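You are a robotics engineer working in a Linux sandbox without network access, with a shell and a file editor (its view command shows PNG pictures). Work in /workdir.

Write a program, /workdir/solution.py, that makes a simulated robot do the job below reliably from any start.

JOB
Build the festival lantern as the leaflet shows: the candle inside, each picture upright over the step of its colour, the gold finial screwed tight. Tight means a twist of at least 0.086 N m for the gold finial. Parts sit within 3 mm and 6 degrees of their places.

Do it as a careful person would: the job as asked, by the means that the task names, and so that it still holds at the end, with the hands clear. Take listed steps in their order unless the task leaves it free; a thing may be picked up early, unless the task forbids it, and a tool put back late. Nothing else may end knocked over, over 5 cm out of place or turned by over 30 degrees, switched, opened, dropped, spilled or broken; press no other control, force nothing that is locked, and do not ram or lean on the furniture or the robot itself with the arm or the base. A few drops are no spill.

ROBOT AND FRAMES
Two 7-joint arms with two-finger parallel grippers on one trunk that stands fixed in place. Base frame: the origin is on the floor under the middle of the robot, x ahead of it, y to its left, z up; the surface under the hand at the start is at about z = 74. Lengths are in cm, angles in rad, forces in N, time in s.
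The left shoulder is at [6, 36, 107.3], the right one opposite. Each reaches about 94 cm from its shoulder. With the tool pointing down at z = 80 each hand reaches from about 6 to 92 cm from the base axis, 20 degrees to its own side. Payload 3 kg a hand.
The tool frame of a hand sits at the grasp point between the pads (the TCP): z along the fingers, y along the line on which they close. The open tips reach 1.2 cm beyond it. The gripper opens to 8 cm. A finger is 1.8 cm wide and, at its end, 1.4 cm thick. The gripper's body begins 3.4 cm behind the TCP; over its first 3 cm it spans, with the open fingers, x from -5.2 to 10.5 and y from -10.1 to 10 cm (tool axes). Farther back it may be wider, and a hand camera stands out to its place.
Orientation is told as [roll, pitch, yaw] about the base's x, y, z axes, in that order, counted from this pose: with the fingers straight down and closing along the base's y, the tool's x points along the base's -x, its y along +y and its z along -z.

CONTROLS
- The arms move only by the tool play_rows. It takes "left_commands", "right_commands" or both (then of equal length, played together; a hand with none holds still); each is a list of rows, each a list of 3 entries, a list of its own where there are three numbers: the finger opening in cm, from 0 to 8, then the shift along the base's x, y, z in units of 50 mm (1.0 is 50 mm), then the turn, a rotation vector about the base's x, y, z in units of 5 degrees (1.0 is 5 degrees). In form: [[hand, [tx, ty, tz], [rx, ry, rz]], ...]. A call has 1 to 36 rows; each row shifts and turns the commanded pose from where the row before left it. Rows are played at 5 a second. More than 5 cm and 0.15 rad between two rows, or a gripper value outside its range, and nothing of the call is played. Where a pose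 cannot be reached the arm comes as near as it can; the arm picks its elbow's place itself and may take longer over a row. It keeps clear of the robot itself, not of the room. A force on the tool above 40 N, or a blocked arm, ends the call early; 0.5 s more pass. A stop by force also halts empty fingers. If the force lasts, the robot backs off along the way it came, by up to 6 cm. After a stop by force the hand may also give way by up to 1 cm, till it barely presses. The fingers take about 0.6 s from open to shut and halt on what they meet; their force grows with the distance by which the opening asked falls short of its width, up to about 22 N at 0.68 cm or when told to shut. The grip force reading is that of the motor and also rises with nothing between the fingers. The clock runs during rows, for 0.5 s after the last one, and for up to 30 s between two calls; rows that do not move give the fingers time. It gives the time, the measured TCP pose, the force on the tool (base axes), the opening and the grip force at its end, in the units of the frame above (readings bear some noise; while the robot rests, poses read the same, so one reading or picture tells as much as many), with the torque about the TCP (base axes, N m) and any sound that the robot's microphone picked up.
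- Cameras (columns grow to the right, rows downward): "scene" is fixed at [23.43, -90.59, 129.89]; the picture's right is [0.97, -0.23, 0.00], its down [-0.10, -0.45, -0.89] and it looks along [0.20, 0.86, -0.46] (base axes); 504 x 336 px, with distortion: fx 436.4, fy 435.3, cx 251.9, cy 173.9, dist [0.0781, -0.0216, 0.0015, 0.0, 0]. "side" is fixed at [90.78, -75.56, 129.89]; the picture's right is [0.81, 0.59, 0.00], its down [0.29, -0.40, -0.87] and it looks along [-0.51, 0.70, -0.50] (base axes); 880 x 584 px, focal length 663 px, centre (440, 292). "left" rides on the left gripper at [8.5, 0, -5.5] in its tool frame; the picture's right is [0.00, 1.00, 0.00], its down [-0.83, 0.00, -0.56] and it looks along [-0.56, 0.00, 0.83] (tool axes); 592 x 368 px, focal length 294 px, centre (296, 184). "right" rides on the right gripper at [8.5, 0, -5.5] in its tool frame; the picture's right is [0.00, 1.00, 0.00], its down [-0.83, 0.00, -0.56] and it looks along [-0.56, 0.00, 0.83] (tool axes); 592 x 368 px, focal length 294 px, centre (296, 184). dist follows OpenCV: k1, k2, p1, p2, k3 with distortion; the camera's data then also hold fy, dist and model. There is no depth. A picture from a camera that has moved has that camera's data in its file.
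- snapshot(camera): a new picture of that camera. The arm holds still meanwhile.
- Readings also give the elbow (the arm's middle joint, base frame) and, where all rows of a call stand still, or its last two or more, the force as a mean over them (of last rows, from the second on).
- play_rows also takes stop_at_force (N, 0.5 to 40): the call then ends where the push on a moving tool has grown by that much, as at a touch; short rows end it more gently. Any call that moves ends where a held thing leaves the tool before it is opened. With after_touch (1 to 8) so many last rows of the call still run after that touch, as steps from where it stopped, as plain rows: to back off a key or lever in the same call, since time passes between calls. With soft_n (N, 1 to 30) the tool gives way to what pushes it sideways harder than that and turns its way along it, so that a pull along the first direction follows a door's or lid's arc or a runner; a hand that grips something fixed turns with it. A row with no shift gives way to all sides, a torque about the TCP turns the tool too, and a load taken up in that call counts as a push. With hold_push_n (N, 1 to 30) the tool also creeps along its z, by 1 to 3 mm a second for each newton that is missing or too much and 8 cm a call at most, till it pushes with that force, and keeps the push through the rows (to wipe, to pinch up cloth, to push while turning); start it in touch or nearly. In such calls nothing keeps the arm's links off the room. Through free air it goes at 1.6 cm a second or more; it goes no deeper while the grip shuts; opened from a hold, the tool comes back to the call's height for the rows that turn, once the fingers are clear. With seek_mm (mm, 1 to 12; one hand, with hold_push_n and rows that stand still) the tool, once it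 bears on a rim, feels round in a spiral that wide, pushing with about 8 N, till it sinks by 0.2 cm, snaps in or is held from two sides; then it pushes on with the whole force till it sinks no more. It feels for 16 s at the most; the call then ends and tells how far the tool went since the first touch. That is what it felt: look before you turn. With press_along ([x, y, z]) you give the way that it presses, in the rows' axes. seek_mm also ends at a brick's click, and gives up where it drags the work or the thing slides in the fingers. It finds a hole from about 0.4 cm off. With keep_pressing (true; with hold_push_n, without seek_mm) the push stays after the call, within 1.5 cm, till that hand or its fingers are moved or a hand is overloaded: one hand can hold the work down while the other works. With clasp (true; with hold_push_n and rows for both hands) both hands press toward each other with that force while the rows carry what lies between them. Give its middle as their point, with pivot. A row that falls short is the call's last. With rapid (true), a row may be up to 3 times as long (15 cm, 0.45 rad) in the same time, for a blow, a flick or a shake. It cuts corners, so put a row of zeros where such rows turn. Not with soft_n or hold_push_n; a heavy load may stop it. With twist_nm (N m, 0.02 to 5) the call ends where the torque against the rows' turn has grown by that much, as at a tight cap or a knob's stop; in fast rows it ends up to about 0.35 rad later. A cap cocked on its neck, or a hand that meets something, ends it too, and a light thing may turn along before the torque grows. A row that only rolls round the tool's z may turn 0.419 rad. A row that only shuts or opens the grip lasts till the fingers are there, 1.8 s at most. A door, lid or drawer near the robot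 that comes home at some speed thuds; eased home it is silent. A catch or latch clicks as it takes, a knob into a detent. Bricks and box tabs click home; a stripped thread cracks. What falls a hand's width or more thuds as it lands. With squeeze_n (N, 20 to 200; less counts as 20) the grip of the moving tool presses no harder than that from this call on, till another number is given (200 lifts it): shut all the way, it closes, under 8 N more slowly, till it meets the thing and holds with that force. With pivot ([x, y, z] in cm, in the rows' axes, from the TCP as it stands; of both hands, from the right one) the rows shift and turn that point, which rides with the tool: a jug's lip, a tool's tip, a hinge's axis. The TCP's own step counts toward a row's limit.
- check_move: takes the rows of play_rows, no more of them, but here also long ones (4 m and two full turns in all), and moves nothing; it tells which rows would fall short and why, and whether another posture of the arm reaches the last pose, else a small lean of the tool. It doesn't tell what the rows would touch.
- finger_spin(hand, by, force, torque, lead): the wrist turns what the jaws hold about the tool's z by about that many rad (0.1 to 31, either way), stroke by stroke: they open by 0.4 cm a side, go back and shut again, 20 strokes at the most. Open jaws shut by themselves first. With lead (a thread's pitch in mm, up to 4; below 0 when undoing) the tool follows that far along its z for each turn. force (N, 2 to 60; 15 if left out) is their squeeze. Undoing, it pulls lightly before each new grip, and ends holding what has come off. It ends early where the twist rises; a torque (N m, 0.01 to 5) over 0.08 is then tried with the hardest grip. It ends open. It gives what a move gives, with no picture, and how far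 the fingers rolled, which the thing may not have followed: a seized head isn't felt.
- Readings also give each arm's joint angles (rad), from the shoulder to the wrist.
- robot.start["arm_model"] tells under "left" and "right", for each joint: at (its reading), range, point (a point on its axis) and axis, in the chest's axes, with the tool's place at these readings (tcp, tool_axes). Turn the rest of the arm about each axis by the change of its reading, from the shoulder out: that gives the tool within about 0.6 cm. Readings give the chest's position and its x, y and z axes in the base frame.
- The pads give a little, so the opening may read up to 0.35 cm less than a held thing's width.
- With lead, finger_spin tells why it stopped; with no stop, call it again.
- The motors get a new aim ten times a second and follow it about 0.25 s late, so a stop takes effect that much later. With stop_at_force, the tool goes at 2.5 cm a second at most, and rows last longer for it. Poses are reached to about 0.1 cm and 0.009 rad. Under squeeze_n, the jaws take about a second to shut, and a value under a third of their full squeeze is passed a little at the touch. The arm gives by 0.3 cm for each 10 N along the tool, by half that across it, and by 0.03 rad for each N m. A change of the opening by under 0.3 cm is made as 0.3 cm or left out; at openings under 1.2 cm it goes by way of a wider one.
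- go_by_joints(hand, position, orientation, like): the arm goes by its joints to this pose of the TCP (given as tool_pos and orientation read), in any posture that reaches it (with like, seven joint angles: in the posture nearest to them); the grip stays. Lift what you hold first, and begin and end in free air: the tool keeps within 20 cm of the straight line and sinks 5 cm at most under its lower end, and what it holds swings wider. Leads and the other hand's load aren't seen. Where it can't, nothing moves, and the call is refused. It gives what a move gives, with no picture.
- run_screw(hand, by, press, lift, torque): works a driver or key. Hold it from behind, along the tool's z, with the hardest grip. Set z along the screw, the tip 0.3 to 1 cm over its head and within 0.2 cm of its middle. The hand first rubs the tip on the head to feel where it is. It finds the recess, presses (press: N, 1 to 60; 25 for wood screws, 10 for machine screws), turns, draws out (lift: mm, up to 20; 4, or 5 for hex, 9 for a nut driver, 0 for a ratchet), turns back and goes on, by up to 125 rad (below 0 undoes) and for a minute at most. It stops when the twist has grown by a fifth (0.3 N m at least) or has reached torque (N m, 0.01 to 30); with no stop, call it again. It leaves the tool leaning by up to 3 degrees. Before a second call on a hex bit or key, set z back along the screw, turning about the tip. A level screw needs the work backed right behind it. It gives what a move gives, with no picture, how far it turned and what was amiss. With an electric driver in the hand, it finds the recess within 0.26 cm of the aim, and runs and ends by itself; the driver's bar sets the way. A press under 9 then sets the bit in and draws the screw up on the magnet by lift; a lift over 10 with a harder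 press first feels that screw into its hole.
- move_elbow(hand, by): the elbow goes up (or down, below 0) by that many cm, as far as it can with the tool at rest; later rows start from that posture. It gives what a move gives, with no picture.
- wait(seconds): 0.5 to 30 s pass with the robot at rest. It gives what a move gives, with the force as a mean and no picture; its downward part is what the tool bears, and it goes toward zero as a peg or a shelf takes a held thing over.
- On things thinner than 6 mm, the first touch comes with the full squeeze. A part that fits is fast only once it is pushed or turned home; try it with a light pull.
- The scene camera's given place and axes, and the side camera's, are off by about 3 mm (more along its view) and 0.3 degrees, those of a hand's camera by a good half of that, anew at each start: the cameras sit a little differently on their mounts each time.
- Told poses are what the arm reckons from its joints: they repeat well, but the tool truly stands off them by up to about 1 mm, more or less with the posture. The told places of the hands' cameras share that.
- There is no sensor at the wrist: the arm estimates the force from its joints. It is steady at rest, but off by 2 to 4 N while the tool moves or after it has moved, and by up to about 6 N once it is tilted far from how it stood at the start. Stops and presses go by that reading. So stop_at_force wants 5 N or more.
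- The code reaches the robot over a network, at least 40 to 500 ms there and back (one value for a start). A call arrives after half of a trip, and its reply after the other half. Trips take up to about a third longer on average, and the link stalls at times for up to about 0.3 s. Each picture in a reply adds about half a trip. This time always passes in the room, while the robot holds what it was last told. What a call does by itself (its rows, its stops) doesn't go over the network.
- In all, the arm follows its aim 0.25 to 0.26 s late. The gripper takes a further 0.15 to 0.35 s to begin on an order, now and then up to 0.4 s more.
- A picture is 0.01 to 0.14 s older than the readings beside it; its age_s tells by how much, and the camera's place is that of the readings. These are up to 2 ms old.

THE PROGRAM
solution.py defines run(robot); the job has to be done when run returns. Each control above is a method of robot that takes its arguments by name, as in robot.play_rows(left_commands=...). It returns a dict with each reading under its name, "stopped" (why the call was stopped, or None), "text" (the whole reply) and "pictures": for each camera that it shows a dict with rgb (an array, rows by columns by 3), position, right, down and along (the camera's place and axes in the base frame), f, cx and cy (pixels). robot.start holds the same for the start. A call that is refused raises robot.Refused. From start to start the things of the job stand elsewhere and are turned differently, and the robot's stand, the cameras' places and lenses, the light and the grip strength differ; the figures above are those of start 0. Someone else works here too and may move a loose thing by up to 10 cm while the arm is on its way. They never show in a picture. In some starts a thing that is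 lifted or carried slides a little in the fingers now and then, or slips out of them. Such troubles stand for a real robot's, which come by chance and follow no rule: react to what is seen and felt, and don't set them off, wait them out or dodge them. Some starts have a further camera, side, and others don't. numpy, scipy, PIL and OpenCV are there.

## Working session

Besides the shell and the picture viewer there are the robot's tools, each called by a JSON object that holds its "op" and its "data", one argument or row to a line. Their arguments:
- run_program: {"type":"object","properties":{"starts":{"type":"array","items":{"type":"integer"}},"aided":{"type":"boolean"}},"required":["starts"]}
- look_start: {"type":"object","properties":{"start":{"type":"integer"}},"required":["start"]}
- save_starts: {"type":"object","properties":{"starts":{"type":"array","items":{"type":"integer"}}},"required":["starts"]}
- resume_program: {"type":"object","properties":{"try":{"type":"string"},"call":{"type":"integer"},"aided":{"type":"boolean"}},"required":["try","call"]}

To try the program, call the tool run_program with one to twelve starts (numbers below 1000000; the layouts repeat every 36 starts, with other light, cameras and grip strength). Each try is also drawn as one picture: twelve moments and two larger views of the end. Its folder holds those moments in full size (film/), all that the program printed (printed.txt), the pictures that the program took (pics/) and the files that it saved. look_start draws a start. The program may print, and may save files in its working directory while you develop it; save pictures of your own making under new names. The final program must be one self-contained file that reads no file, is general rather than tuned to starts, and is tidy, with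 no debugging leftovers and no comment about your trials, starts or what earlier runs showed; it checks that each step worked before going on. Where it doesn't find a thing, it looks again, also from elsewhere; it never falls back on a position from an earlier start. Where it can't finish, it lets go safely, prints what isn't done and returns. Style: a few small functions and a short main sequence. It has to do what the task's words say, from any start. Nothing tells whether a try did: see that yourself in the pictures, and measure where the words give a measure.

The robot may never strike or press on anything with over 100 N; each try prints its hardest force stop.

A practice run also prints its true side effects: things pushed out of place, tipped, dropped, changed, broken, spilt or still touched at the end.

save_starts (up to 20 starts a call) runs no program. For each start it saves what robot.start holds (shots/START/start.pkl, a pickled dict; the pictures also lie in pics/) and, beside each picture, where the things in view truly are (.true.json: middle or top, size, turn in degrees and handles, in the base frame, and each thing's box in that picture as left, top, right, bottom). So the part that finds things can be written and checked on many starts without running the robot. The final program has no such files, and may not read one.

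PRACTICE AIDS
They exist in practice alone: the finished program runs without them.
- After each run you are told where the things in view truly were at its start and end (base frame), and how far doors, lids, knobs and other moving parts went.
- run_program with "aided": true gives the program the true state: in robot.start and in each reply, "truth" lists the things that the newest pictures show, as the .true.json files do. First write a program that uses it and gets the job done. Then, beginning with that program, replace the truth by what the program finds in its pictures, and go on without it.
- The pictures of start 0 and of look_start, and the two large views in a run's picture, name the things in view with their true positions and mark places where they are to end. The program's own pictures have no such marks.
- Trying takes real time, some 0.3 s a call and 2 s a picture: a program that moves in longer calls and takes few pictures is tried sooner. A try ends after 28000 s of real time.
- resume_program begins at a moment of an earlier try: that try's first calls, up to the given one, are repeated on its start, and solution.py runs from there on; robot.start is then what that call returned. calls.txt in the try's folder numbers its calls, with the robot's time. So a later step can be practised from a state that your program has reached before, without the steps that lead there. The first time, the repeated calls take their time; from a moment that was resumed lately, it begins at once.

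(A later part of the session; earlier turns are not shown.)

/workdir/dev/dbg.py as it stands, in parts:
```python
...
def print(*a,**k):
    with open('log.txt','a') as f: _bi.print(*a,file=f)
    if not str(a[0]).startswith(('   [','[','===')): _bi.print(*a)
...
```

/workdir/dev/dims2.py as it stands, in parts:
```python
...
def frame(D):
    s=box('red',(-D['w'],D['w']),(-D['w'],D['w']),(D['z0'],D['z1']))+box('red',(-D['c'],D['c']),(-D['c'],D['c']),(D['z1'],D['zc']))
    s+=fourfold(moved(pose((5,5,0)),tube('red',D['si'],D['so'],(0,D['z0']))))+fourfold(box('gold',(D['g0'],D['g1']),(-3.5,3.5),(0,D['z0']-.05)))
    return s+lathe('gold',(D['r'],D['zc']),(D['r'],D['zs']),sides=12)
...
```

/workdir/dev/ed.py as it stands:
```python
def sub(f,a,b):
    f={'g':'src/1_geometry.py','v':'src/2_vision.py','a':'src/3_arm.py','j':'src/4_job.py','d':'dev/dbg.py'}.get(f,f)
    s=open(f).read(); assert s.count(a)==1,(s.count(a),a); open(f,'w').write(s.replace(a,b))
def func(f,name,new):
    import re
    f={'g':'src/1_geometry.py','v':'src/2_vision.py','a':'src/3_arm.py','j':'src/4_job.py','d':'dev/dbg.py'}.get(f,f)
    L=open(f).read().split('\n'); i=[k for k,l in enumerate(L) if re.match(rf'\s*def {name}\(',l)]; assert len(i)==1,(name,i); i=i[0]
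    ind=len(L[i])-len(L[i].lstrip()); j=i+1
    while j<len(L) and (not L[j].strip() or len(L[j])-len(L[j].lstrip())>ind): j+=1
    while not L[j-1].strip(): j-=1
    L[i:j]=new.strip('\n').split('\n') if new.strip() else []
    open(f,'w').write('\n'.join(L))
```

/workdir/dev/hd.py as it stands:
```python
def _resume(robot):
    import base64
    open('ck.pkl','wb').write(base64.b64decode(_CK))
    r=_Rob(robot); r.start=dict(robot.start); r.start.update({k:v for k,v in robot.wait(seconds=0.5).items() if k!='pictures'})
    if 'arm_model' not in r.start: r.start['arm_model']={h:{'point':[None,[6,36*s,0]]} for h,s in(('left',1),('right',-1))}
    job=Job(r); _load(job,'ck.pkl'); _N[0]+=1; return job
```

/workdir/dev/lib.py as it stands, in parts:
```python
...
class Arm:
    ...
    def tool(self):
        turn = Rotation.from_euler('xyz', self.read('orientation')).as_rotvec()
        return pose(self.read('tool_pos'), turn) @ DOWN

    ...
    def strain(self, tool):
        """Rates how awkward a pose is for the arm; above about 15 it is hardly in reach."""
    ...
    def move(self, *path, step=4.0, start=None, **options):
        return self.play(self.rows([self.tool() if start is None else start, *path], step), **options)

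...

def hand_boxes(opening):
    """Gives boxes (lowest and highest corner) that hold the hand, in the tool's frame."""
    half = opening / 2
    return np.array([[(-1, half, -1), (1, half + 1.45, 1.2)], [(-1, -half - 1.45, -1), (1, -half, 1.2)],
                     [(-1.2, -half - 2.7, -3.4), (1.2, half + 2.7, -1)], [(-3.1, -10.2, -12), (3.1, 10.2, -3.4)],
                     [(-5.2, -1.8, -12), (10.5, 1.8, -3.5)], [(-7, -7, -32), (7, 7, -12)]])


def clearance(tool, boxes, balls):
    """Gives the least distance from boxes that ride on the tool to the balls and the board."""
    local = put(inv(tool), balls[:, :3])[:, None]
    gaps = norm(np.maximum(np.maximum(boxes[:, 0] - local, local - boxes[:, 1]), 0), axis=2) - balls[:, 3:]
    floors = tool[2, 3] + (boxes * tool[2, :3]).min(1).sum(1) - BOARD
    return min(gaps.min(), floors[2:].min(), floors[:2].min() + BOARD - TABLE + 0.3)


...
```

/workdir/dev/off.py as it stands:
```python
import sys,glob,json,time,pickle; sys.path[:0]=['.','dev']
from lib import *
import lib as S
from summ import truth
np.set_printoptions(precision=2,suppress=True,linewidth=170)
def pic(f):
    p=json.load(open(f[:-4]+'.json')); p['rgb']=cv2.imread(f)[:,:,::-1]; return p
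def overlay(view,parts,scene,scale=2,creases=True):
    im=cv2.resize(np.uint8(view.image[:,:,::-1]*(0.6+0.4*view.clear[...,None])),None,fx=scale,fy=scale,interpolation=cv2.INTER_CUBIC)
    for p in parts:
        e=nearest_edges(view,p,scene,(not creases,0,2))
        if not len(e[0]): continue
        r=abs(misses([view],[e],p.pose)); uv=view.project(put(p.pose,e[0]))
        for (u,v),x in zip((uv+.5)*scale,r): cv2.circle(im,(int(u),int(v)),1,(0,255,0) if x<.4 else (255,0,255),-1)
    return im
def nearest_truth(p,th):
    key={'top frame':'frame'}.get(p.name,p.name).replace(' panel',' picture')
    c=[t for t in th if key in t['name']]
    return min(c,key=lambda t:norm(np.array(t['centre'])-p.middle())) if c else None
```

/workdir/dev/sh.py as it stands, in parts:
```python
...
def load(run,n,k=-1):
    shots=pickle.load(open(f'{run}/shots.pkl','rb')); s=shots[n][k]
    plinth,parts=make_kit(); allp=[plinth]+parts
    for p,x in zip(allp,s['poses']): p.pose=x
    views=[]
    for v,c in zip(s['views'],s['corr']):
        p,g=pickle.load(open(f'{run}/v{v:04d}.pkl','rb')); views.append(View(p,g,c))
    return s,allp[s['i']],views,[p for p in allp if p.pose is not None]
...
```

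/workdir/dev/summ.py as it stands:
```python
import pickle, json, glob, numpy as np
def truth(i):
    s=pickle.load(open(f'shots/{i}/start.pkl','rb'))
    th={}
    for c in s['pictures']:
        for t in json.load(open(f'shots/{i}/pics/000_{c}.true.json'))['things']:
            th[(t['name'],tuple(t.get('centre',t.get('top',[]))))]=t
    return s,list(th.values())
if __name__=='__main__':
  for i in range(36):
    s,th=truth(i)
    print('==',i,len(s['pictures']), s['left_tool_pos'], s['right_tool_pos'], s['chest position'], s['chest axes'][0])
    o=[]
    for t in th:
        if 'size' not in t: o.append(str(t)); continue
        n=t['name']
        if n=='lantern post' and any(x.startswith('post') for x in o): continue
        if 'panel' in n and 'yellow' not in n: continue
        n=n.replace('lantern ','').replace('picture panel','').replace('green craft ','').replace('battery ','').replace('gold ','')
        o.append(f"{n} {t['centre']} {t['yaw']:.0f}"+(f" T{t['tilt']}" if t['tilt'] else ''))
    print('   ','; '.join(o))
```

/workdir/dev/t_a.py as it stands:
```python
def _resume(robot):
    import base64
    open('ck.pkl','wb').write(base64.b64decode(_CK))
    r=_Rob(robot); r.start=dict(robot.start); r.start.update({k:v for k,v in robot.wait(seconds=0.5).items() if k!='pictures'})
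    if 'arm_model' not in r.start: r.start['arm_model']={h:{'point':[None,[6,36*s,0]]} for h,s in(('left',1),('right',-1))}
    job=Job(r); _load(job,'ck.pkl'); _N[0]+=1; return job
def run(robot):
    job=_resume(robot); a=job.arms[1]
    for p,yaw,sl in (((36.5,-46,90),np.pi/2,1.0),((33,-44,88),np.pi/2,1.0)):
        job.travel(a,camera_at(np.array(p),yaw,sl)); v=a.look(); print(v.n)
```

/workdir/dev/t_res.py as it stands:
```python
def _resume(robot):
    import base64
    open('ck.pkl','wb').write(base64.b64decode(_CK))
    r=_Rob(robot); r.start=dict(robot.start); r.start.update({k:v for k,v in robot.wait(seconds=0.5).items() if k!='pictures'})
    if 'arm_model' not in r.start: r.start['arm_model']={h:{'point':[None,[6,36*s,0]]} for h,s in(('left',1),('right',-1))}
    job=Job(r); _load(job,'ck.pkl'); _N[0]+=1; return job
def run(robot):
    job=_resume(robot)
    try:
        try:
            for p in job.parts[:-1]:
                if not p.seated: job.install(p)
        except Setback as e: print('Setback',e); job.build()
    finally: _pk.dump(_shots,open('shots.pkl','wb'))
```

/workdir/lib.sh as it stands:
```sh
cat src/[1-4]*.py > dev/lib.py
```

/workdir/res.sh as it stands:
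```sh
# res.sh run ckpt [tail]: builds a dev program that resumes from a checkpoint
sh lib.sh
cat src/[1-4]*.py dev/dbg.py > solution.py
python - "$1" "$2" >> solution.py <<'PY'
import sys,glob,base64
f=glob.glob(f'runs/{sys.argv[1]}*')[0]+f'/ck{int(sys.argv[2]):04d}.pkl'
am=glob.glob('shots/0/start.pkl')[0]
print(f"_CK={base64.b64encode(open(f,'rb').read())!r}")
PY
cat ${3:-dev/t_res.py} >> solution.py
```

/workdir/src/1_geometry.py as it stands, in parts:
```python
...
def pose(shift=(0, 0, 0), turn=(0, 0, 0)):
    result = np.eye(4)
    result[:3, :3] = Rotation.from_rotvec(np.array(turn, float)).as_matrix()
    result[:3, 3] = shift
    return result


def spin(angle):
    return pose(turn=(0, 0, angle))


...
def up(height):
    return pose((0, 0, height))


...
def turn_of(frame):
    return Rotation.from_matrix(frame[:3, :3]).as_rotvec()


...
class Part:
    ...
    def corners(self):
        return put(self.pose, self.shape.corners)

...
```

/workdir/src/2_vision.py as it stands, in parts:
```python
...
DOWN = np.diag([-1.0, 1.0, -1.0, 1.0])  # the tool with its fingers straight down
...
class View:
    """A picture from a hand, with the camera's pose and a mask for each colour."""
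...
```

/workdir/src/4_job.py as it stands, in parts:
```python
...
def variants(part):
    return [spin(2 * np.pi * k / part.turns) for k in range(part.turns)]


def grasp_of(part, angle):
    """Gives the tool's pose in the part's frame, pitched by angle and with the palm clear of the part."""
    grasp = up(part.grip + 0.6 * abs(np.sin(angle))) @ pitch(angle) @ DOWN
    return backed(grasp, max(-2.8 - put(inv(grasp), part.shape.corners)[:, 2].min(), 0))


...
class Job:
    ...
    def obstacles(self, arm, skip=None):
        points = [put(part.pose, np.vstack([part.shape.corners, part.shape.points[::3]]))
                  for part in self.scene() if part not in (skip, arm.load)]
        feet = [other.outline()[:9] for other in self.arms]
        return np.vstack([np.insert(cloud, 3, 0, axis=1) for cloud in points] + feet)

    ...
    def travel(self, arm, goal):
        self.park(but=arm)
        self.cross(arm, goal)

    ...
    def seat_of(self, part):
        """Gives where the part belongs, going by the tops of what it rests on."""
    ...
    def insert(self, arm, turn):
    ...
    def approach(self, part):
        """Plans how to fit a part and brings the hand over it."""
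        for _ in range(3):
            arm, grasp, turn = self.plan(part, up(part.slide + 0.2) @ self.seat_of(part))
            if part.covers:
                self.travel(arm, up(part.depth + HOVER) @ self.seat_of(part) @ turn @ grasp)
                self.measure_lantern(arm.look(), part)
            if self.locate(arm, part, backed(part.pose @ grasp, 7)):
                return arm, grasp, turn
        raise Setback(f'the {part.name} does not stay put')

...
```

{"op": "resume_program", "data": {
  "try": "021_start7",
  "call": 289,
  "aided": true
}}

```text
start 7: the program ran to its end; ended at 498 s after 40 calls; force stops 0; side effects: none; picture: runs/022_start7/film.png
truly, at the start (base frame, cm): lantern plinth middle [51.9, 3.6, 76.4], turned -89.0 degrees; battery candle middle [30.3, 15.0, 77.8], turned 27.0 degrees; lantern post middle [36.3, 35.8, 81.4], turned -89.0 degrees; lantern post middle [36.4, 29.8, 81.4], turned -89.0 degrees; lantern post middle [36.5, 23.8, 81.4], turned -89.0 degrees; lantern post middle [36.7, 17.8, 81.4], turned -89.0 degrees; yellow picture panel middle [36.2, -12.7, 80.4], turned 1.0 degrees; blue picture panel middle [36.3, -18.3, 80.4], turned 1.0 degrees; orange picture panel middle [36.4, -23.9, 80.4], turned 1.0 degrees; purple picture panel middle [36.5, -29.5, 80.4], turned 1.0 degrees; top frame middle [54.1, 21.4, 79.3], turned -89.0 degrees; large roof middle [58.7, -20.0, 76.7], turned -76.0 degrees; small roof middle [48.5, 39.9, 76.6], turned -74.0 degrees; gold finial middle [30.9, 2.1, 76.8], turned -39.0 degrees; lantern leaflet middle [80.3, 30.3, 87.3], turned -99.0 degrees; green craft board middle [45.9, 3.5, 75.3], turned -89.0 degrees
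truly, at the end (base frame, cm): lantern plinth middle [51.9, 3.6, 76.4], turned -89.0 degrees; battery candle middle [51.9, 3.6, 79.4], turned -6.0 degrees; lantern post middle [57.0, -1.2, 82.8], turned -89.0 degrees; lantern post middle [56.8, 8.7, 82.8], turned -88.0 degrees; lantern post middle [46.8, 8.5, 82.8], turned -89.0 degrees; lantern post middle [46.9, -1.4, 82.8], turned -89.0 degrees; yellow picture panel middle [47.0, 3.6, 82.8], turned 91.0 degrees; blue picture panel middle [51.9, -1.4, 82.8], turned 1.0 degrees; orange picture panel middle [56.9, 3.7, 82.8], turned 91.0 degrees; purple picture panel middle [51.8, 8.6, 82.8], turned 1.0 degrees; top frame middle [54.2, 21.2, 79.3], turned -90.0 degrees; large roof middle [58.7, -20.0, 76.7], turned -76.0 degrees; small roof middle [48.5, 39.9, 76.6], turned -74.0 degrees; gold finial middle [30.9, 2.1, 76.8], turned -39.0 degrees; green craft board middle [45.9, 3.5, 75.3], turned -89.0 degrees
Setback no hand can bring the large roof to its place
Setback: the lantern is not to be seen.
Setback: no hand can bring the large roof to its place.
Setback: the lantern is not to be seen.
Setback: the lantern is not to be seen.
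```

```bash
cd /workdir && cut -c1-200 runs/022_start7/log.txt | head -20; sed -n 262,300p runs/022_start7/calls.txt; echo; sed -n 262,292p runs/021_start7/calls.txt
```

```text
[290] plan SETBACK no hand can bring the large roof to its place
[290] install SETBACK no hand can bring the large roof to its place
Setback no hand can bring the large roof to its place
   [299] search lantern 0.84 at [51.794  3.66  85.847] tilt 0.0 yaw -89.0 | err [ 4.99 -4.84  3.05] yaw -0.0 tilt 0.0/0
[299] survey SETBACK the lantern is not to be seen
Setback: the lantern is not to be seen.
   [309] search lantern 0.88 at [51.82   3.686 85.852] tilt 0.2 yaw -88.9 | err [ 5.02 -4.81  3.05] yaw 0.1 tilt 0.2/0
   [309] fit large roof d=[-0.122 -0.135 -0.12   0.002  0.014 -0.02 ] out=0.02/318 det=0.19/579 | err [-7.01 23.8  14.28] yaw -14.0 tilt 0.7/0
   [309] search large roof 1.55 at [ 58.694 -19.876  76.563] tilt 0.2 yaw 13.8 | err [-0.01  0.12 -0.14] yaw -0.2 tilt 0.2/0
   [309] search small roof 1.41 at [48.356 39.85  76.558] tilt 0.4 yaw 106.1 | err [-0.14 -0.05 -0.04] yaw 0.1 tilt 0.4/0
   [309] search finial 1.71 at [31.113  2.197 76.948] tilt 11.7 yaw 43.8 | err [0.21 0.1  0.15] yaw -7.2 tilt 11.7/0
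=== checkpoint 309 survey
[309] plan SETBACK no hand can bring the large roof to its place
[309] install SETBACK no hand can bring the large roof to its place
Setback: no hand can bring the large roof to its place.
   [319] search lantern 0.82 at [51.783  3.702 85.857] tilt 0.1 yaw -89.0 | err [ 4.98 -4.8   3.06] yaw -0.0 tilt 0.1/0
[319] survey SETBACK the lantern is not to be seen
Setback: the lantern is not to be seen.
   [329] search lantern 0.84 at [51.806  3.683 85.863] tilt 0.0 yaw -89.0 | err [ 5.01 -4.82  3.06] yaw 0.0 tilt 0.0/0
[329] survey SETBACK the lantern is not to be seen
262 367.7 s play_rows
263 367.8 s snapshot
264 369.7 s play_rows
265 369.8 s snapshot
266 383.5 s play_rows
267 383.6 s check_move
268 388.2 s play_rows
269 388.3 s snapshot
270 390.9 s play_rows
271 391.0 s snapshot
272 392.5 s play_rows
273 392.6 s snapshot
274 393.8 s check_move
275 395.0 s play_rows
276 396.2 s play_rows
277 399.8 s play_rows
278 399.9 s snapshot
279 401.4 s play_rows
280 402.6 s play_rows
281 402.7 s snapshot
282 404.9 s play_rows
283 405.0 s snapshot
284 406.1 s play_rows
285 406.2 s snapshot
286 409.0 s play_rows
287 410.6 s play_rows
288 412.2 s play_rows
289 412.3 s snapshot
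290 413.4 s wait
291 418.9 s play_rows
292 419.0 s snapshot
293 420.9 s play_rows
294 421.0 s snapshot
295 423.5 s play_rows
296 426.1 s play_rows
297 426.2 s snapshot
298 428.1 s play_rows
299 428.2 s snapshot
300 437.3 s play_rows

262 368.0 s play_rows
263 368.1 s snapshot
264 370.0 s play_rows
265 370.1 s snapshot
266 383.8 s play_rows
267 383.9 s check_move
268 388.3 s play_rows
269 388.4 s snapshot
270 391.0 s play_rows
271 391.1 s snapshot
272 392.6 s play_rows
273 392.7 s snapshot
274 393.9 s check_move
275 395.1 s play_rows
276 396.3 s play_rows
277 399.9 s play_rows
278 400.0 s snapshot
279 402.0 s play_rows
280 403.2 s play_rows
281 403.3 s snapshot
282 406.6 s play_rows
283 406.6 s snapshot
284 407.7 s play_rows
285 407.8 s snapshot
286 410.6 s play_rows
287 412.1 s play_rows
288 413.6 s play_rows
289 413.7 s snapshot
290 419.2 s play_rows
291 419.3 s snapshot
292 421.9 s play_rows
```

View /workdir/runs/022_start7/film.png

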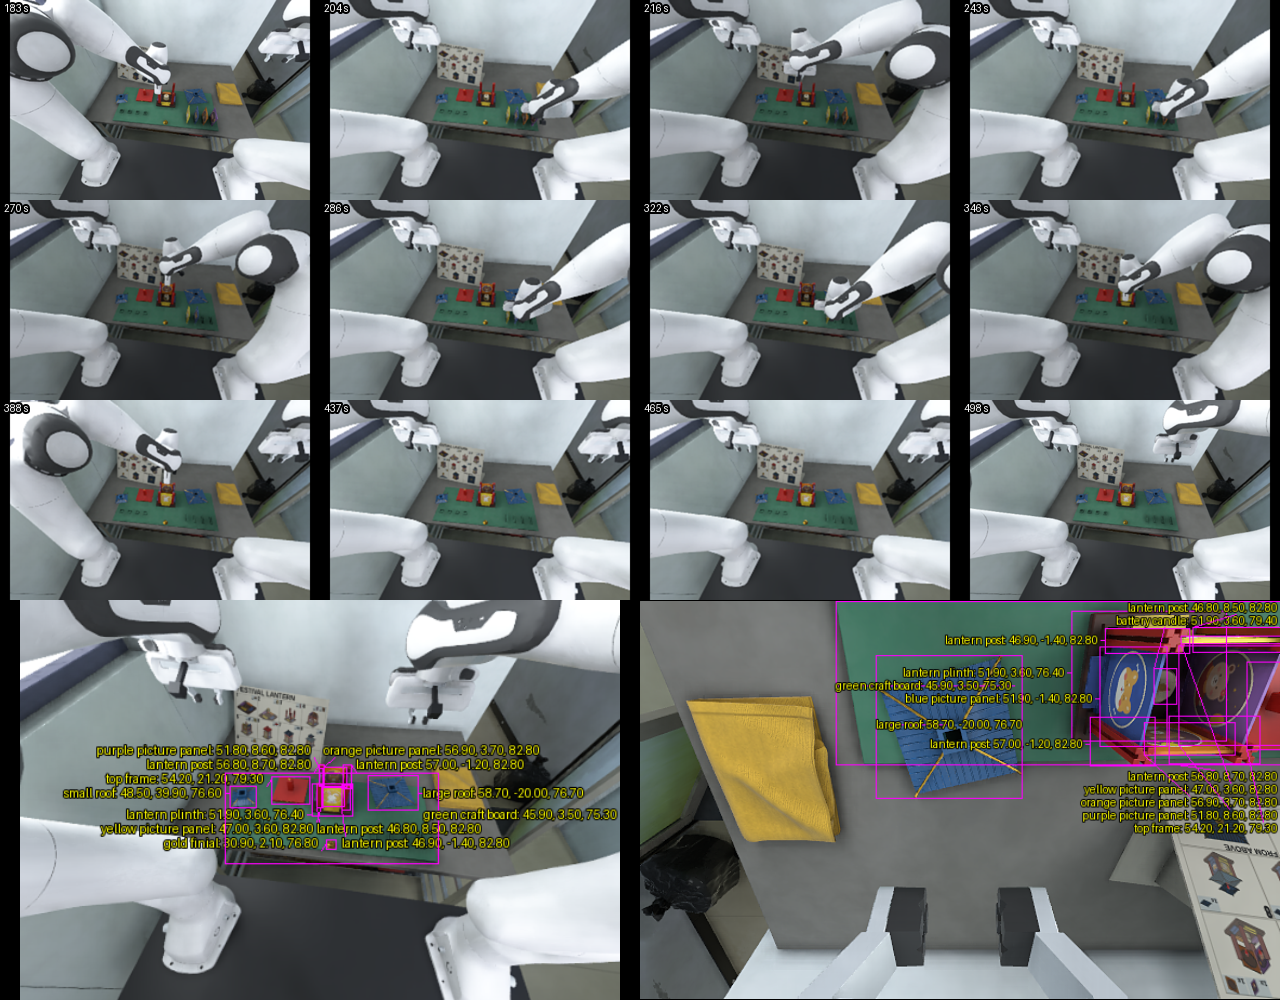

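```bash
cd /workdir && cat > dev/fake.py <<'E'
from off import *
class Fake:
    Refused=KeyError
    def __init__(s,n=7): s.start=pickle.load(open(f'shots/{n}/start.pkl','rb'))
    def check_move(s,**k): return {'text':''}
def job_at(run,ck,n=7):
    j=Job(Fake(n)); c=pickle.load(open(glob.glob(f'runs/{run}*')[0]+f'/ck{ck:04d}.pkl','rb'))
    for p,(a,b,st) in zip([j.plinth]+j.parts,c['poses']): p.pose,p.seated=a,b
    for a,x in zip(j.arms,c['corr']): a.correction=x
    j.park=lambda but=None:None
    return j
E
cat > dev/t7.py <<'E'
from fake import *
j=job_at('021',289); part=j.parts[-3]; arm=j.arms[1]; balls=j.obstacles(arm,part); boxes=hand_boxes(part.width+2)
g=grasp_of(part,0); goal=up(part.slide+.2)@j.seat_of(part)
for t in variants(part): print(clearance(part.pose@t@g,boxes,balls),clearance(goal@t@g,boxes,balls),arm.strain(part.pose@t@g),arm.strain(goal@t@g))
print(j.seat_of(part)[:3,3],j.parts[-4].corners()[:,2].max(),g)
E
python dev/t7.py
```

```text
3.3131527429693675 0.0 0.09832872176899324 17.208376904613818
3.309904280459423 0.0 0.056474493097009165 0.9588444138075897
3.3131527429693675 0.0 5.54498875456273 4.968621401977828e-05
3.309904280459423 0.0 6.670255343169513 1.4901673588712583
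[51.96  3.63 89.5 ] 96.30060420085556 [[-1.   0.   0.   0. ]
 [ 0.   1.   0.   0. ]
 [ 0.   0.  -1.   3.1]
 [ 0.   0.   0.   1. ]]
```

```bash
cd /workdir && python - <<'E'
import sys; sys.path.insert(0,'dev')
from ed import *
func('a','hand_boxes','''
def hand_boxes(opening):
    """Gives boxes (lowest and highest corner) that hold the hand, in the tool's frame."""
    half = opening / 2
    return np.array([[(-1, half, -1), (1, half + 1.45, 1.2)], [(-1, -half - 1.45, -1), (1, -half, 1.2)],
                     [(-1.2, half, -3.4), (1.2, half + 2.7, -1)], [(-1.2, -half - 2.7, -3.4), (1.2, -half, -1)],
                     [(-3.1, -10.2, -12), (3.1, 10.2, -3.4)], [(-5.2, -1.8, -12), (10.5, 1.8, -3.5)],
                     [(-7, -7, -32), (7, 7, -12)]])
''')
sub('j','up(part.slide + 0.2) @','up(part.slide + 0.5) @')
E
sh res.sh 021 265
```

```text
(no output)
```

{"op": "resume_program", "data": {
  "try": "022_start7",
  "call": 289,
  "aided": true
}}

```text
start 7: the program ran to its end; ended at 604 s after 120 calls; force stops 0; side effects: none; picture: runs/023_start7/film.png
truly, at the start (base frame, cm): lantern plinth middle [51.9, 3.6, 76.4], turned -89.0 degrees; battery candle middle [30.3, 15.0, 77.8], turned 27.0 degrees; lantern post middle [36.3, 35.8, 81.4], turned -89.0 degrees; lantern post middle [36.4, 29.8, 81.4], turned -89.0 degrees; lantern post middle [36.5, 23.8, 81.4], turned -89.0 degrees; lantern post middle [36.7, 17.8, 81.4], turned -89.0 degrees; yellow picture panel middle [36.2, -12.7, 80.4], turned 1.0 degrees; blue picture panel middle [36.3, -18.3, 80.4], turned 1.0 degrees; orange picture panel middle [36.4, -23.9, 80.4], turned 1.0 degrees; purple picture panel middle [36.5, -29.5, 80.4], turned 1.0 degrees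; top frame middle [54.1, 21.4, 79.3], turned -89.0 degrees; large roof middle [58.7, -20.0, 76.7], turned -76.0 degrees; small roof middle [48.5, 39.9, 76.6], turned -74.0 degrees; gold finial middle [30.9, 2.1, 76.8], turned -39.0 degrees; lantern leaflet middle [80.3, 30.3, 87.3], turned -99.0 degrees; green craft board middle [45.9, 3.5, 75.3], turned -89.0 degrees
truly, at the end (base frame, cm): lantern plinth middle [51.9, 3.6, 76.4], turned -89.0 degrees; lantern post middle [57.0, -1.3, 82.8], turned -89.0 degrees; lantern post middle [56.8, 8.7, 82.8], turned -88.0 degrees; lantern post middle [46.8, 8.5, 82.8], turned -89.0 degrees; lantern post middle [46.9, -1.4, 82.8], turned -89.0 degrees; yellow picture panel middle [47.0, 3.6, 82.8], turned 91.0 degrees; blue picture panel middle [51.9, -1.4, 82.8], turned 1.0 degrees; orange picture panel middle [56.9, 3.7, 82.8], turned 91.0 degrees; purple picture panel middle [51.8, 8.6, 82.8], turned 1.0 degrees; top frame middle [51.9, 3.6, 92.4], turned -89.0 degrees; large roof middle [51.9, 3.6, 91.1], turned -89.0 degrees; small roof middle [51.9, 3.6, 94.0], turned -90.0 degrees; gold finial middle [30.9, 2.1, 76.8], turned -39.0 degrees; green craft board middle [45.9, 3.5, 75.3], turned -89.0 degrees
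Setback the small roof does not sit in its place
Setback: the small roof is not to be seen.
Setback: the small roof is not to be seen.
```

```bash
cd /workdir && grep -v "fit post" runs/023_start7/log.txt | cut -c1-190 | head -70
```

```text
[267] plan top frame: left take [54.  21.5 81.2] lean 0 yaw -89 strain 0.0 give [51.8  3.7 94.8] lean 0 yaw -89 strain 0.0
   [269] fit lantern d=[ 0.044  0.149 -0.161 -0.002  0.003  0.002] out=0.74/559 det=0.68/1321 | err [0.05 0.05 5.6 ] yaw 0.0 tilt 0.3/0
   [273] search top frame 1.67 at [54.216 21.203 79.179] tilt 0.1 yaw -0.1 | err [ 0.02  0.   -0.12] yaw -0.1 tilt 0.1/0
   [277] fit top frame d=[ 0.023 -0.013  0.036 -0.     0.003 -0.   ] out=0.92/107 det=0.82/191 | err [ 0.05 -0.01 -0.08] yaw -0.1 tilt 0.2/0
[279] pick gap 2.21 force 22.6
   [280] fit top frame (held) d=[ 0.012 -0.026  0.156 -0.003 -0.    -0.002] out=0.93/95 det=0.77/170 | err [-0.   -0.02 -0.08] yaw -0.2 tilt 0.5/0
   [282] fit top frame (held) d=[-0.006 -0.005 -0.024  0.006  0.002 -0.001] out=0.89/87 det=0.71/170 | err [ 0.06 -0.01 -0.07] yaw 0.1 tilt 0.7/0
   [282] fit lantern d=[ 0.031  0.019 -0.019  0.001 -0.001  0.006] out=0.83/121 det=0.88/303 | err [0.06 0.03 5.58] yaw 0.4 tilt 0.2/0
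   [284] fit lantern d=[ 0.025  0.023 -0.028 -0.001  0.     0.003] out=0.82/115 det=0.85/298 | err [0.08 0.03 5.57] yaw 0.2 tilt 0.4/0
   [286] fit lantern d=[ 0.032  0.042 -0.054  0.001 -0.001  0.005] out=0.80/118 det=0.84/291 | err [0.09 0.03 5.55] yaw 0.3 tilt 0.2/0
[286] line_up off [-0.007 -0.03   1.435  0.003  0.002  0.002] f [-0.6 -0.2 -1. ]
[287] lower left 0.15 f [-1.3  1.1  4.4] tq [-0.24 -0.21  0.1 ]
   [290] fit lantern d=[ 0.012  0.009 -0.027 -0.    -0.     0.003] out=0.79/102 det=0.91/217 | err [0.06 0.04 5.57] yaw 0.2 tilt 0.3/0
   [290] fit top frame d=[ 0.047  0.01   0.119  0.    -0.001 -0.001] out=0.87/125 det=0.83/240 | err [ 0.08 -0.   -0.16] yaw 0.2 tilt 0.3/0
[290] check_seated top frame [ 0.014 -0.025  0.113  0.    -0.001 -0.   ]
=== checkpoint 290 top frame
[292] plan large roof: right take [ 58.7 -19.9  78.2] lean 0 yaw 104 strain 0.1 give [52.   3.6 93.5] lean 0 yaw 91 strain 0.0
   [294] fit lantern d=[-0.05  -0.114  0.226 -0.001 -0.001 -0.001] out=0.80/230 det=0.73/468 | err [ 5.07 -4.82  3.05] yaw 0.1 tilt 0.3/0
   [294] fit top frame d=[-0.     0.037 -0.064  0.001  0.003  0.001] out=0.82/122 det=0.77/239 | err [0.01 0.04 0.  ] yaw 0.2 tilt 0.3/0
   [298] search large roof 1.62 at [ 58.658 -19.915  76.76 ] tilt 0.2 yaw 13.8 | err [-0.04  0.09  0.06] yaw -0.2 tilt 0.2/0
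   [302] fit large roof d=[ 0.025  0.01   0.019 -0.002  0.001  0.001] out=0.93/138 det=0.77/237 | err [-0.02  0.1   0.08] yaw -0.2 tilt 0.1/0
[304] pick gap 3.57 force 21.5
   [305] fit large roof (held) d=[-0.019 -0.052 -0.066 -0.004  0.005 -0.004] out=0.93/137 det=0.69/200 | err [-0.06  0.06  0.09] yaw -0.1 tilt 0.4/0
   [307] fit large roof (held) d=[ 0.003 -0.013  0.005  0.     0.001  0.   ] out=0.84/135 det=0.77/200 | err [-0.06  0.12  0.1 ] yaw 0.5 tilt 0.5/0
   [307] fit lantern d=[ 0.005  0.032  0.075  0.     0.001 -0.011] out=0.26/22 det=0.78/73 | err [ 5.1  -4.83  3.13] yaw -0.5 tilt 0.3/0
   [309] fit lantern d=[ 0.04   0.015  0.045  0.     0.    -0.005] out=0.45/26 det=0.68/59 | err [ 5.08 -4.86  3.1 ] yaw -0.2 tilt 0.3/0
   [311] fit lantern d=[-0.179 -0.145 -0.038 -0.     0.001  0.022] out=0.38/27 det=0.60/52 | err [ 4.93 -4.65  3.01] yaw 1.4 tilt 0.4/0
[321] line_up off [-0.082 -0.013  7.425  0.     0.     0.006] f [ 1.3 -0.7  0.7]
[324] lower left -0.15 f [ 2.2 -1.3  1.5] tq [0.02 0.07 0.16]
   [327] fit lantern d=[ 0.038 -0.02   0.125 -0.001 -0.001  0.003] out=0.51/44 det=0.78/91 | err [ 5.06 -4.85  3.18] yaw 0.3 tilt 0.4/0
   [327] fit top frame d=[ 0.007 -0.019 -0.087 -0.003 -0.001 -0.005] out=0.56/34 det=0.81/81 | err [-0.    0.01  0.04] yaw 0.1 tilt 0.4/0
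   [327] fit large roof d=[-0.051 -0.051  0.007  0.003 -0.003  0.005] out=0.77/201 det=0.85/271 | err [-0.06  0.07  0.1 ] yaw 0.3 tilt 0.2/0
[327] check_seated large roof [-0.026 -0.049 -0.031  0.003 -0.003  0.001]
=== checkpoint 327 large roof
[329] plan small roof: left take [48.4 39.9 77.9] lean 0 yaw -74 strain 0.0 give [51.9  3.6 96. ] lean 0 yaw -89 strain 0.0
   [331] fit lantern d=[ 0.024  0.024 -0.215 -0.002  0.001 -0.   ] out=0.87/170 det=0.78/295 | err [-4.9  -5.08  2.96] yaw -0.7 tilt 0.5/0
   [331] fit top frame d=[-0.07   0.018  0.06   0.    -0.001 -0.007] out=0.78/32 det=0.78/81 | err [ 0.06  0.06 -0.12] yaw -0.3 tilt 0.5/0
   [335] search small roof 1.49 at [48.504 39.786 76.462] tilt 0.3 yaw 16.1 | err [ 0.   -0.11 -0.14] yaw 0.1 tilt 0.3/0
   [339] fit small roof d=[ 0.032  0.008  0.107  0.001 -0.001  0.   ] out=0.81/119 det=0.76/225 | err [-0.01 -0.09 -0.03] yaw 0.1 tilt 0.1/0
[341] pick gap 3.55 force 21.9
   [342] fit small roof (held) d=[ 0.108 -0.012  0.129 -0.001  0.006 -0.001] out=0.82/106 det=0.85/182 | err [ 0.01 -0.01 -0.03] yaw 0.2 tilt 0.5/0
   [344] fit small roof (held) d=[ 0.005  0.002  0.004  0.001  0.004 -0.001] out=0.80/78 det=0.76/181 | err [ 0.02 -0.02 -0.08] yaw 0.3 tilt 0.7/1
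   [344] fit lantern d=[-0.067  0.018 -0.006  0.     0.001  0.003] out=0.80/70 det=0.72/72 | err [-4.88 -5.02  2.96] yaw -0.5 tilt 0.5/0
   [346] fit lantern d=[-0.034  0.008  0.003 -0.     0.     0.001] out=0.80/99 det=0.83/99 | err [-4.89 -5.05  2.96] yaw -0.6 tilt 0.5/0
   [348] fit lantern d=[-0.06  -0.    -0.015 -0.     0.001  0.003] out=0.81/73 det=0.81/73 | err [-4.9  -5.03  2.95] yaw -0.5 tilt 0.5/0
[350] line_up off [ 0.046  0.027  4.583  0.002  0.002 -0.005] f [-0.3  0.3 -1. ]
[353] lower left 0.05 f [-1.2  0.2  1.6] tq [-0.17 -0.01  0.15]
   [356] fit lantern d=[-0.021 -0.008  0.01  -0.001 -0.001 -0.001] out=0.83/191 det=0.84/238 | err [-4.89 -5.05  2.97] yaw -0.7 tilt 0.5/0
   [356] fit top frame d=[ 0.104 -0.008 -0.099  0.001  0.     0.028] out=0.69/24 det=0.76/68 | err [ 0.06 -0.02 -0.21] yaw 1.3 tilt 0.5/0
   [356] fit small roof d=[-0.062  0.011  0.055  0.006  0.005 -0.032] out=0.00/0 det=0.83/271 | err [ 0.08  0.03 -0.1 ] yaw 0.4 tilt 0.4/0
[356] check_seated SETBACK the small roof does not sit in its place
[356] install SETBACK the small roof does not sit in its place
Setback the small roof does not sit in its place
   [365] search lantern 1.02 at [51.825  3.699 85.831] tilt 0.3 yaw -88.9 | err [ 5.02 -4.8   3.03] yaw 0.1 tilt 0.3/0
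   [365] fit small roof d=[-0.075  0.02   0.058  0.003  0.009 -0.01 ] out=0.00/0 det=0.78/842 | err [-0.02  0.17  0.04] yaw 0.5 tilt 0.5/0
   [365] search small roof 0.55 at [73.093 20.911 76.738] tilt 17.3 yaw 3.5 | err [ 21.19  17.31 -17.26] yaw 3.5 tilt 17.3/0
   [365] search finial 1.75 at [30.861  2.205 76.876] tilt 0.8 yaw 133.2 | err [-0.04  0.11  0.08] yaw -7.8 tilt 0.8/0
=== checkpoint 365 survey
[365] install SETBACK the small roof is not to be seen
Setback: the small roof is not to be seen.
   [375] search lantern 1.04 at [51.823  3.678 85.884] tilt 0.1 yaw -88.9 | err [ 5.02 -4.82  3.08] yaw 0.1 tilt 0.1/0
   [375] fit small roof d=[ 0.016  0.06  -0.09   0.004  0.006 -0.006] out=0.00/0 det=0.89/247 | err [-0.01  0.07 -0.06] yaw 0.8 tilt 0.3/0
   [375] search small roof 0.44 at [71.207 17.78  76.854] tilt 7.1 yaw 76.4 | err [ 19.31  14.18 -17.15] yaw -13.6 tilt 7.1/0
   [375] search finial 1.68 at [31.267  2.191 77.099] tilt 16.2 yaw 43.3 | err [0.37 0.09 0.3 ] yaw -7.7 tilt 16.2/0
=== checkpoint 375 survey
[375] install SETBACK the small roof is not to be seen
Setback: the small roof is not to be seen.
   [385] search lantern 1.00 at [51.811  3.699 85.866] tilt 0.4 yaw -88.8 | err [ 5.01 -4.8   3.07] yaw 0.2 tilt 0.4/0
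   [385] fit small roof d=[-0.018  0.033  0.021  0.005  0.001 -0.013] out=0.68/97 det=0.70/926 | err [-0.01  0.13  0.04] yaw 0.5 tilt 0.1/0
   [385] search finial 1.65 at [30.832  2.258 76.839] tilt 0.8 yaw 130.3 | err [-0.07  0.16  0.04] yaw -10.7 tilt 0.8/0
```

```bash
cd /workdir && cp dev/hd.py dev/t_a.py && cat >> dev/t_a.py <<'E'
def run(robot):
    job=_resume(robot); a=job.arms[1]; rng=np.random.default_rng(0)
    def told(): return View(robot.snapshot(camera='right')['pictures']['right'],8,np.eye(4)).tool
    for base in (pose((52,-10,105))@spin(1.5)@DOWN,pose((66,-8,103))@spin(-.3)@DOWN):
        job.travel(a,base); v=told()
        for mode in ('hop','hop','hop','hopslow','hopslow'):
            goal=pose(np.r_[rng.uniform(-.3,.3,2),0])@base; out=[]
            for k in range(4):
                a.move(up(0.8)@goal,goal,start=v,step=0.4 if mode=='hop' else .15); v=told(); e=v@inv(goal)
                out.append((np.r_[(v-goal)[:3,3],turn_of(e)*10]).round(2))
                if k==0: g0=goal
            s=v; a.move(up(-1)@s,start=s,step=.15,stop_at_force=8); v=told()
            print(mode,*out,'desc',(np.r_[(v-s)[:3,3],turn_of(v@inv(s))*10]).round(2))
E
sh res.sh 021 265 dev/t_a.py
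```

```text
(no output)
```

{"op": "resume_program", "data": {
  "try": "022_start7",
  "call": 289
}}

```text
start 7: the program ran to its end; ended at 547 s after 106 calls; force stops 0; side effects: none; picture: runs/024_start7/film.png
truly, at the start (base frame, cm): lantern plinth middle [51.9, 3.6, 76.4], turned -89.0 degrees; battery candle middle [30.3, 15.0, 77.8], turned 27.0 degrees; lantern post middle [36.3, 35.8, 81.4], turned -89.0 degrees; lantern post middle [36.4, 29.8, 81.4], turned -89.0 degrees; lantern post middle [36.5, 23.8, 81.4], turned -89.0 degrees; lantern post middle [36.7, 17.8, 81.4], turned -89.0 degrees; yellow picture panel middle [36.2, -12.7, 80.4], turned 1.0 degrees; blue picture panel middle [36.3, -18.3, 80.4], turned 1.0 degrees; orange picture panel middle [36.4, -23.9, 80.4], turned 1.0 degrees; purple picture panel middle [36.5, -29.5, 80.4], turned 1.0 degrees; top frame middle [54.1, 21.4, 79.3], turned -89.0 degrees; large roof middle [58.7, -20.0, 76.7], turned -76.0 degrees; small roof middle [48.5, 39.9, 76.6], turned -74.0 degrees; gold finial middle [30.9, 2.1, 76.8], turned -39.0 degrees; lantern leaflet middle [80.3, 30.3, 87.3], turned -99.0 degrees; green craft board middle [45.9, 3.5, 75.3], turned -89.0 degrees
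truly, at the end (base frame, cm): lantern plinth middle [51.9, 3.6, 76.4], turned -89.0 degrees; lantern post middle [57.0, -1.2, 82.8], turned -89.0 degrees; lantern post middle [56.8, 8.7, 82.8], turned -88.0 degrees; lantern post middle [46.8, 8.5, 82.8], turned -89.0 degrees; lantern post middle [46.9, -1.4, 82.8], turned -89.0 degrees; yellow picture panel middle [47.0, 3.6, 82.8], turned 91.0 degrees; blue picture panel middle [51.9, -1.4, 82.8], turned 1.0 degrees; orange picture panel middle [56.9, 3.7, 82.8], turned 91.0 degrees; purple picture panel middle [51.8, 8.6, 82.8], turned 1.0 degrees; top frame middle [54.2, 21.2, 79.3], turned -90.0 degrees; large roof middle [58.7, -20.0, 76.7], turned -76.0 degrees; small roof middle [48.5, 39.9, 76.6], turned -74.0 degrees; gold finial middle [30.9, 2.1, 76.8], turned -39.0 degrees; green craft board middle [45.9, 3.5, 75.3], turned -89.0 degrees
hop [ 0.04 -0.06  0.04 -0.01  0.01 -0.05] [ 0.02  0.03 -0.03 -0.01  0.02  0.04] [-0.03  0.04  0.02  0.   -0.04 -0.02] [-0.04 -0.08 -0.05  0.   -0.04 -0.02] desc [ 0.05  0.07 -1.02  0.    0.    0.  ]
hop [-0.02 -0.02  0.04 -0.   -0.03 -0.02] [-0.01 -0.03 -0.01 -0.   -0.03  0.07] [ 0.   -0.01  0.01 -0.02  0.06  0.01] [ 0.05  0.04 -0.05  0.05  0.01 -0.04] desc [-0.01 -0.02 -0.93 -0.    0.   -0.  ]
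hop [-0.01  0.    0.04  0.06 -0.    0.04] [-0.04 -0.   -0.06 -0.04 -0.   -0.05] [-0.02 -0.02  0.02 -0.04 -0.    0.04] [ 0.05  0.02  0.01  0.05  0.02 -0.04] desc [ 0.01 -0.03 -0.93 -0.   -0.    0.  ]
hopslow [-0.07 -0.02 -0.09  0.08  0.02  0.  ] [-0.05 -0.    0.02 -0.01  0.01  0.01] [ 0.    0.02  0.02 -0.09 -0.    0.01] [0.01 0.01 0.03 0.08 0.01 0.  ] desc [ 0.01 -0.01 -0.94  0.    0.    0.  ]
hopslow [ 0.09 -0.03 -0.04  0.02 -0.04  0.01] [-0.02 -0.01  0.08  0.03 -0.04  0.01] [-0.   -0.   -0.06 -0.08  0.04  0.01] [ 0.   -0.03  0.07  0.01  0.05  0.01] desc [ 0.04  0.03 -1.03 -0.    0.   -0.  ]
hop [ 0.04 -0.01 -0.01 -0.02  0.04  0.07] [-0.03 -0.02  0.03 -0.01 -0.05 -0.02] [ 0.04 -0.    0.01  0.06  0.06 -0.02] [-0.05  0.02  0.   -0.02 -0.04 -0.03] desc [ 0.02 -0.01 -0.95 -0.    0.01  0.  ]
hop [-0.01  0.01 -0.   -0.02 -0.04  0.06] [-0.06  0.01 -0.04 -0.02 -0.03 -0.03] [ 0.02  0.03  0.    0.03  0.03 -0.03] [ 0.02  0.03 -0.04  0.03  0.03 -0.02] desc [ 0.05  0.01 -0.93 -0.   -0.    0.  ]
hop [-0.02 -0.05 -0.06  0.03  0.03  0.06] [-0.03  0.04  0.05 -0.06  0.02 -0.02] [-0.   -0.02 -0.05  0.04 -0.05 -0.02] [-0.02 -0.02  0.04  0.03  0.03  0.06] desc [ 0.04  0.03 -0.97  0.    0.    0.  ]
hopslow [-0.05  0.02 -0.06 -0.06  0.02 -0.02] [-0.07  0.03 -0.02  0.03  0.02 -0.02] [ 0.02 -0.01  0.04  0.03  0.02 -0.02] [ 0.03 -0.07  0.1  -0.02 -0.04  0.04] desc [ 0.04  0.02 -0.99 -0.    0.   -0.  ]
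hopslow [ 0.03  0.08  0.   -0.07 -0.11  0.04] [ 0.01  0.01 -0.    0.    0.   -0.05] [ 0.01 -0.04 -0.01  0.03  0.08  0.  ] [ 0.02  0.    0.04  0.03 -0.    0.01] desc [-0.   -0.   -1.01  0.    0.   -0.  ]
```

```bash
cd /workdir && cp dev/hd.py dev/t_a.py && cat >> dev/t_a.py <<'E'
def run(robot):
    job=_resume(robot); a=job.arms[1]; rng=np.random.default_rng(0)
    def told(): return View(robot.snapshot(camera='right')['pictures']['right'],8,np.eye(4)).tool
    for base in (pose((52,-10,105))@spin(1.5)@DOWN,):
        job.travel(a,base); v=told()
        for name,hop,opt,rot in (('direct',0,{},0),('direct+stop',0,dict(stop_at_force=10),0),('hop',.6,{},0),('hop+stop',.6,dict(stop_at_force=10),0),('hop+stop+rot',.6,dict(stop_at_force=10),1),('direct+stop+rot',0,dict(stop_at_force=10),1)):
            print(name)
            for k in range(7):
                d=np.r_[rng.uniform(-.15,.15,2),0]; r=rng.uniform(-.01,.01,3)*rot
                goal=pose(v[:3,3]+d,r)@pose(-v[:3,3])@v; t0=a.tool()
                a.move(*([up(hop)@goal] if hop else []),goal,start=v,step=0.3,**opt); v=told(); t1=a.tool()
                print('   cmd',d[:2].round(2),(r*10).round(2),'err',(v-goal)[:3,3].round(2),(turn_of(v@inv(goal))*10).round(2),'reading-told',(t1-v)[:3,3].round(2),(turn_of(t1@inv(v))*10).round(2))
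E
sh res.sh 021 265 dev/t_a.py
```

```text
(no output)
```

{"op": "resume_program", "data": {
  "try": "022_start7",
  "call": 289
}}

```text
start 7: the program ran to its end; ended at 481 s after 88 calls; force stops 0; side effects: none; picture: runs/025_start7/film.png
truly, at the start (base frame, cm): lantern plinth middle [51.9, 3.6, 76.4], turned -89.0 degrees; battery candle middle [30.3, 15.0, 77.8], turned 27.0 degrees; lantern post middle [36.3, 35.8, 81.4], turned -89.0 degrees; lantern post middle [36.4, 29.8, 81.4], turned -89.0 degrees; lantern post middle [36.5, 23.8, 81.4], turned -89.0 degrees; lantern post middle [36.7, 17.8, 81.4], turned -89.0 degrees; yellow picture panel middle [36.2, -12.7, 80.4], turned 1.0 degrees; blue picture panel middle [36.3, -18.3, 80.4], turned 1.0 degrees; orange picture panel middle [36.4, -23.9, 80.4], turned 1.0 degrees; purple picture panel middle [36.5, -29.5, 80.4], turned 1.0 degrees; top frame middle [54.1, 21.4, 79.3], turned -89.0 degrees; large roof middle [58.7, -20.0, 76.7], turned -76.0 degrees; small roof middle [48.5, 39.9, 76.6], turned -74.0 degrees; gold finial middle [30.9, 2.1, 76.8], turned -39.0 degrees; lantern leaflet middle [80.3, 30.3, 87.3], turned -99.0 degrees; green craft board middle [45.9, 3.5, 75.3], turned -89.0 degrees
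truly, at the end (base frame, cm): lantern plinth middle [51.9, 3.6, 76.4], turned -89.0 degrees; lantern post middle [57.0, -1.2, 82.8], turned -89.0 degrees; lantern post middle [56.8, 8.7, 82.8], turned -88.0 degrees; lantern post middle [46.8, 8.5, 82.8], turned -89.0 degrees; lantern post middle [46.9, -1.4, 82.8], turned -89.0 degrees; yellow picture panel middle [47.0, 3.6, 82.8], turned 91.0 degrees; blue picture panel middle [51.9, -1.4, 82.8], turned 1.0 degrees; orange picture panel middle [56.9, 3.7, 82.8], turned 91.0 degrees; purple picture panel middle [51.8, 8.6, 82.8], turned 1.0 degrees; top frame middle [54.2, 21.2, 79.3], turned -90.0 degrees; large roof middle [58.7, -20.0, 76.7], turned -76.0 degrees; small roof middle [48.5, 39.9, 76.6], turned -74.0 degrees; gold finial middle [30.9, 2.1, 76.8], turned -39.0 degrees; green craft board middle [45.9, 3.5, 75.3], turned -89.0 degrees
 0.09  0.02 -0.  ] reading-told [ 0.06 -0.04 -0.12] [-0.01 -0.02 -0.01]
   cmd [-0.05 -0.02] [ 0.  0. -0.] err [-0.01 -0.01 -0.03] [ 0. -0. -0.] reading-told [ 0.06 -0.01 -0.11] [-0.01 -0.02 -0.01]
   cmd [-0.08  0.12] [-0. -0. -0.] err [-0.02 -0.02 -0.01] [ 0. -0.  0.] reading-told [ 0.05 -0.02 -0.1 ] [-0.01 -0.02 -0.01]
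   cmd [0.03 0.02] [ 0.  0. -0.] err [ 0.03  0.04 -0.02] [-0.  0.  0.] reading-told [ 0.04 -0.05 -0.11] [-0.01 -0.02 -0.01]
   cmd [-0.03  0.1 ] [ 0.  0. -0.] err [ 0.03  0.01 -0.03] [-0. -0. -0.] reading-told [ 0.02 -0.04 -0.1 ] [-0.01 -0.02 -0.01]
hop+stop+rot
   cmd [0.02 0.03] [ 0.07 -0.07 -0.02] err [-0.05  0.    0.06] [0.01 0.08 0.02] reading-told [ 0.04 -0.04 -0.13] [-0.01 -0.01 -0.01]
   cmd [ 0.12 -0.14] [ 0.06 -0.02  0.07] err [ 0.   -0.02  0.01] [-0.05 -0.07 -0.07] reading-told [ 0.07 -0.02 -0.11] [-0.01 -0.01 -0.01]
   cmd [-0.15 -0.04] [-0.08  0.03 -0.05] err [ 0.01  0.02 -0.01] [0.08 0.05 0.04] reading-told [ 0.06 -0.06 -0.12] [-0.01 -0.   -0.01]
   cmd [0.06 0.13] [-0.07  0.07 -0.09] err [ 0.01 -0.03 -0.06] [-0.02 -0.   -0.01] reading-told [ 0.03 -0.04 -0.11] [ 0.   -0.02 -0.02]
   cmd [-0.04 -0.02] [-0.    0.1   0.06] err [ 0.   -0.    0.03] [-0.01 -0.01  0.03] reading-told [ 0.03 -0.03 -0.11] [ 0.    0.   -0.01]
   cmd [-0.06 -0.07] [0.07 0.08 0.  ] err [0.03 0.   0.02] [ 0.01 -0.06 -0.  ] reading-told [ 0.05 -0.07 -0.1 ] [-0.01 -0.01 -0.01]
   cmd [-0.05  0.15] [-0.04 -0.06  0.08] err [-0.03  0.03 -0.  ] [0.04 0.05 0.01] reading-told [ 0.03 -0.04 -0.11] [ 0.   -0.01 -0.01]
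direct+stop+rot
   cmd [0.09 0.05] [0.09 0.09 0.05] err [-0.   -0.05  0.01] [-0.02  0.02 -0.05] reading-told [ 0.05 -0.02 -0.1 ] [-0.01 -0.02 -0.02]
   cmd [ 0.11 -0.08] [-0.07  0.03  0.04] err [-0.    0.   -0.02] [-0.02 -0.05  0.05] reading-told [ 0.07 -0.04 -0.09] [-0.   -0.01 -0.  ]
   cmd [-0.1  -0.03] [0.08 0.01 0.02] err [-0.   -0.03 -0.04] [ 0.    0.01 -0.02] reading-told [ 0.06 -0.01 -0.09] [ 0.   -0.02 -0.02]
   cmd [-0.09  0.01] [ 0.   -0.08  0.1 ] err [ 0.01 -0.01  0.03] [-0.01  0.08 -0.  ] reading-told [ 0.02 -0.05 -0.12] [-0.01 -0.01 -0.01]
   cmd [ 0.02 -0.15] [0.05 0.1  0.02] err [-0.02  0.06  0.01] [ 0.03 -0.08 -0.02] reading-told [ 0.03 -0.03 -0.1 ] [-0.   -0.02 -0.02]
   cmd [-0.05 -0.09] [ 0.03 -0.06  0.02] err [-0.02 -0.05  0.01] [-0.03  0.06 -0.02] reading-told [ 0.04 -0.02 -0.11] [-0.01 -0.02 -0.01]
   cmd [0.03 0.14] [-0.09 -0.    0.05] err [0.01 0.05 0.01] [-0.01 -0.    0.04] reading-told [ 0.04 -0.03 -0.12] [-0.02 -0.02 -0.02]
```

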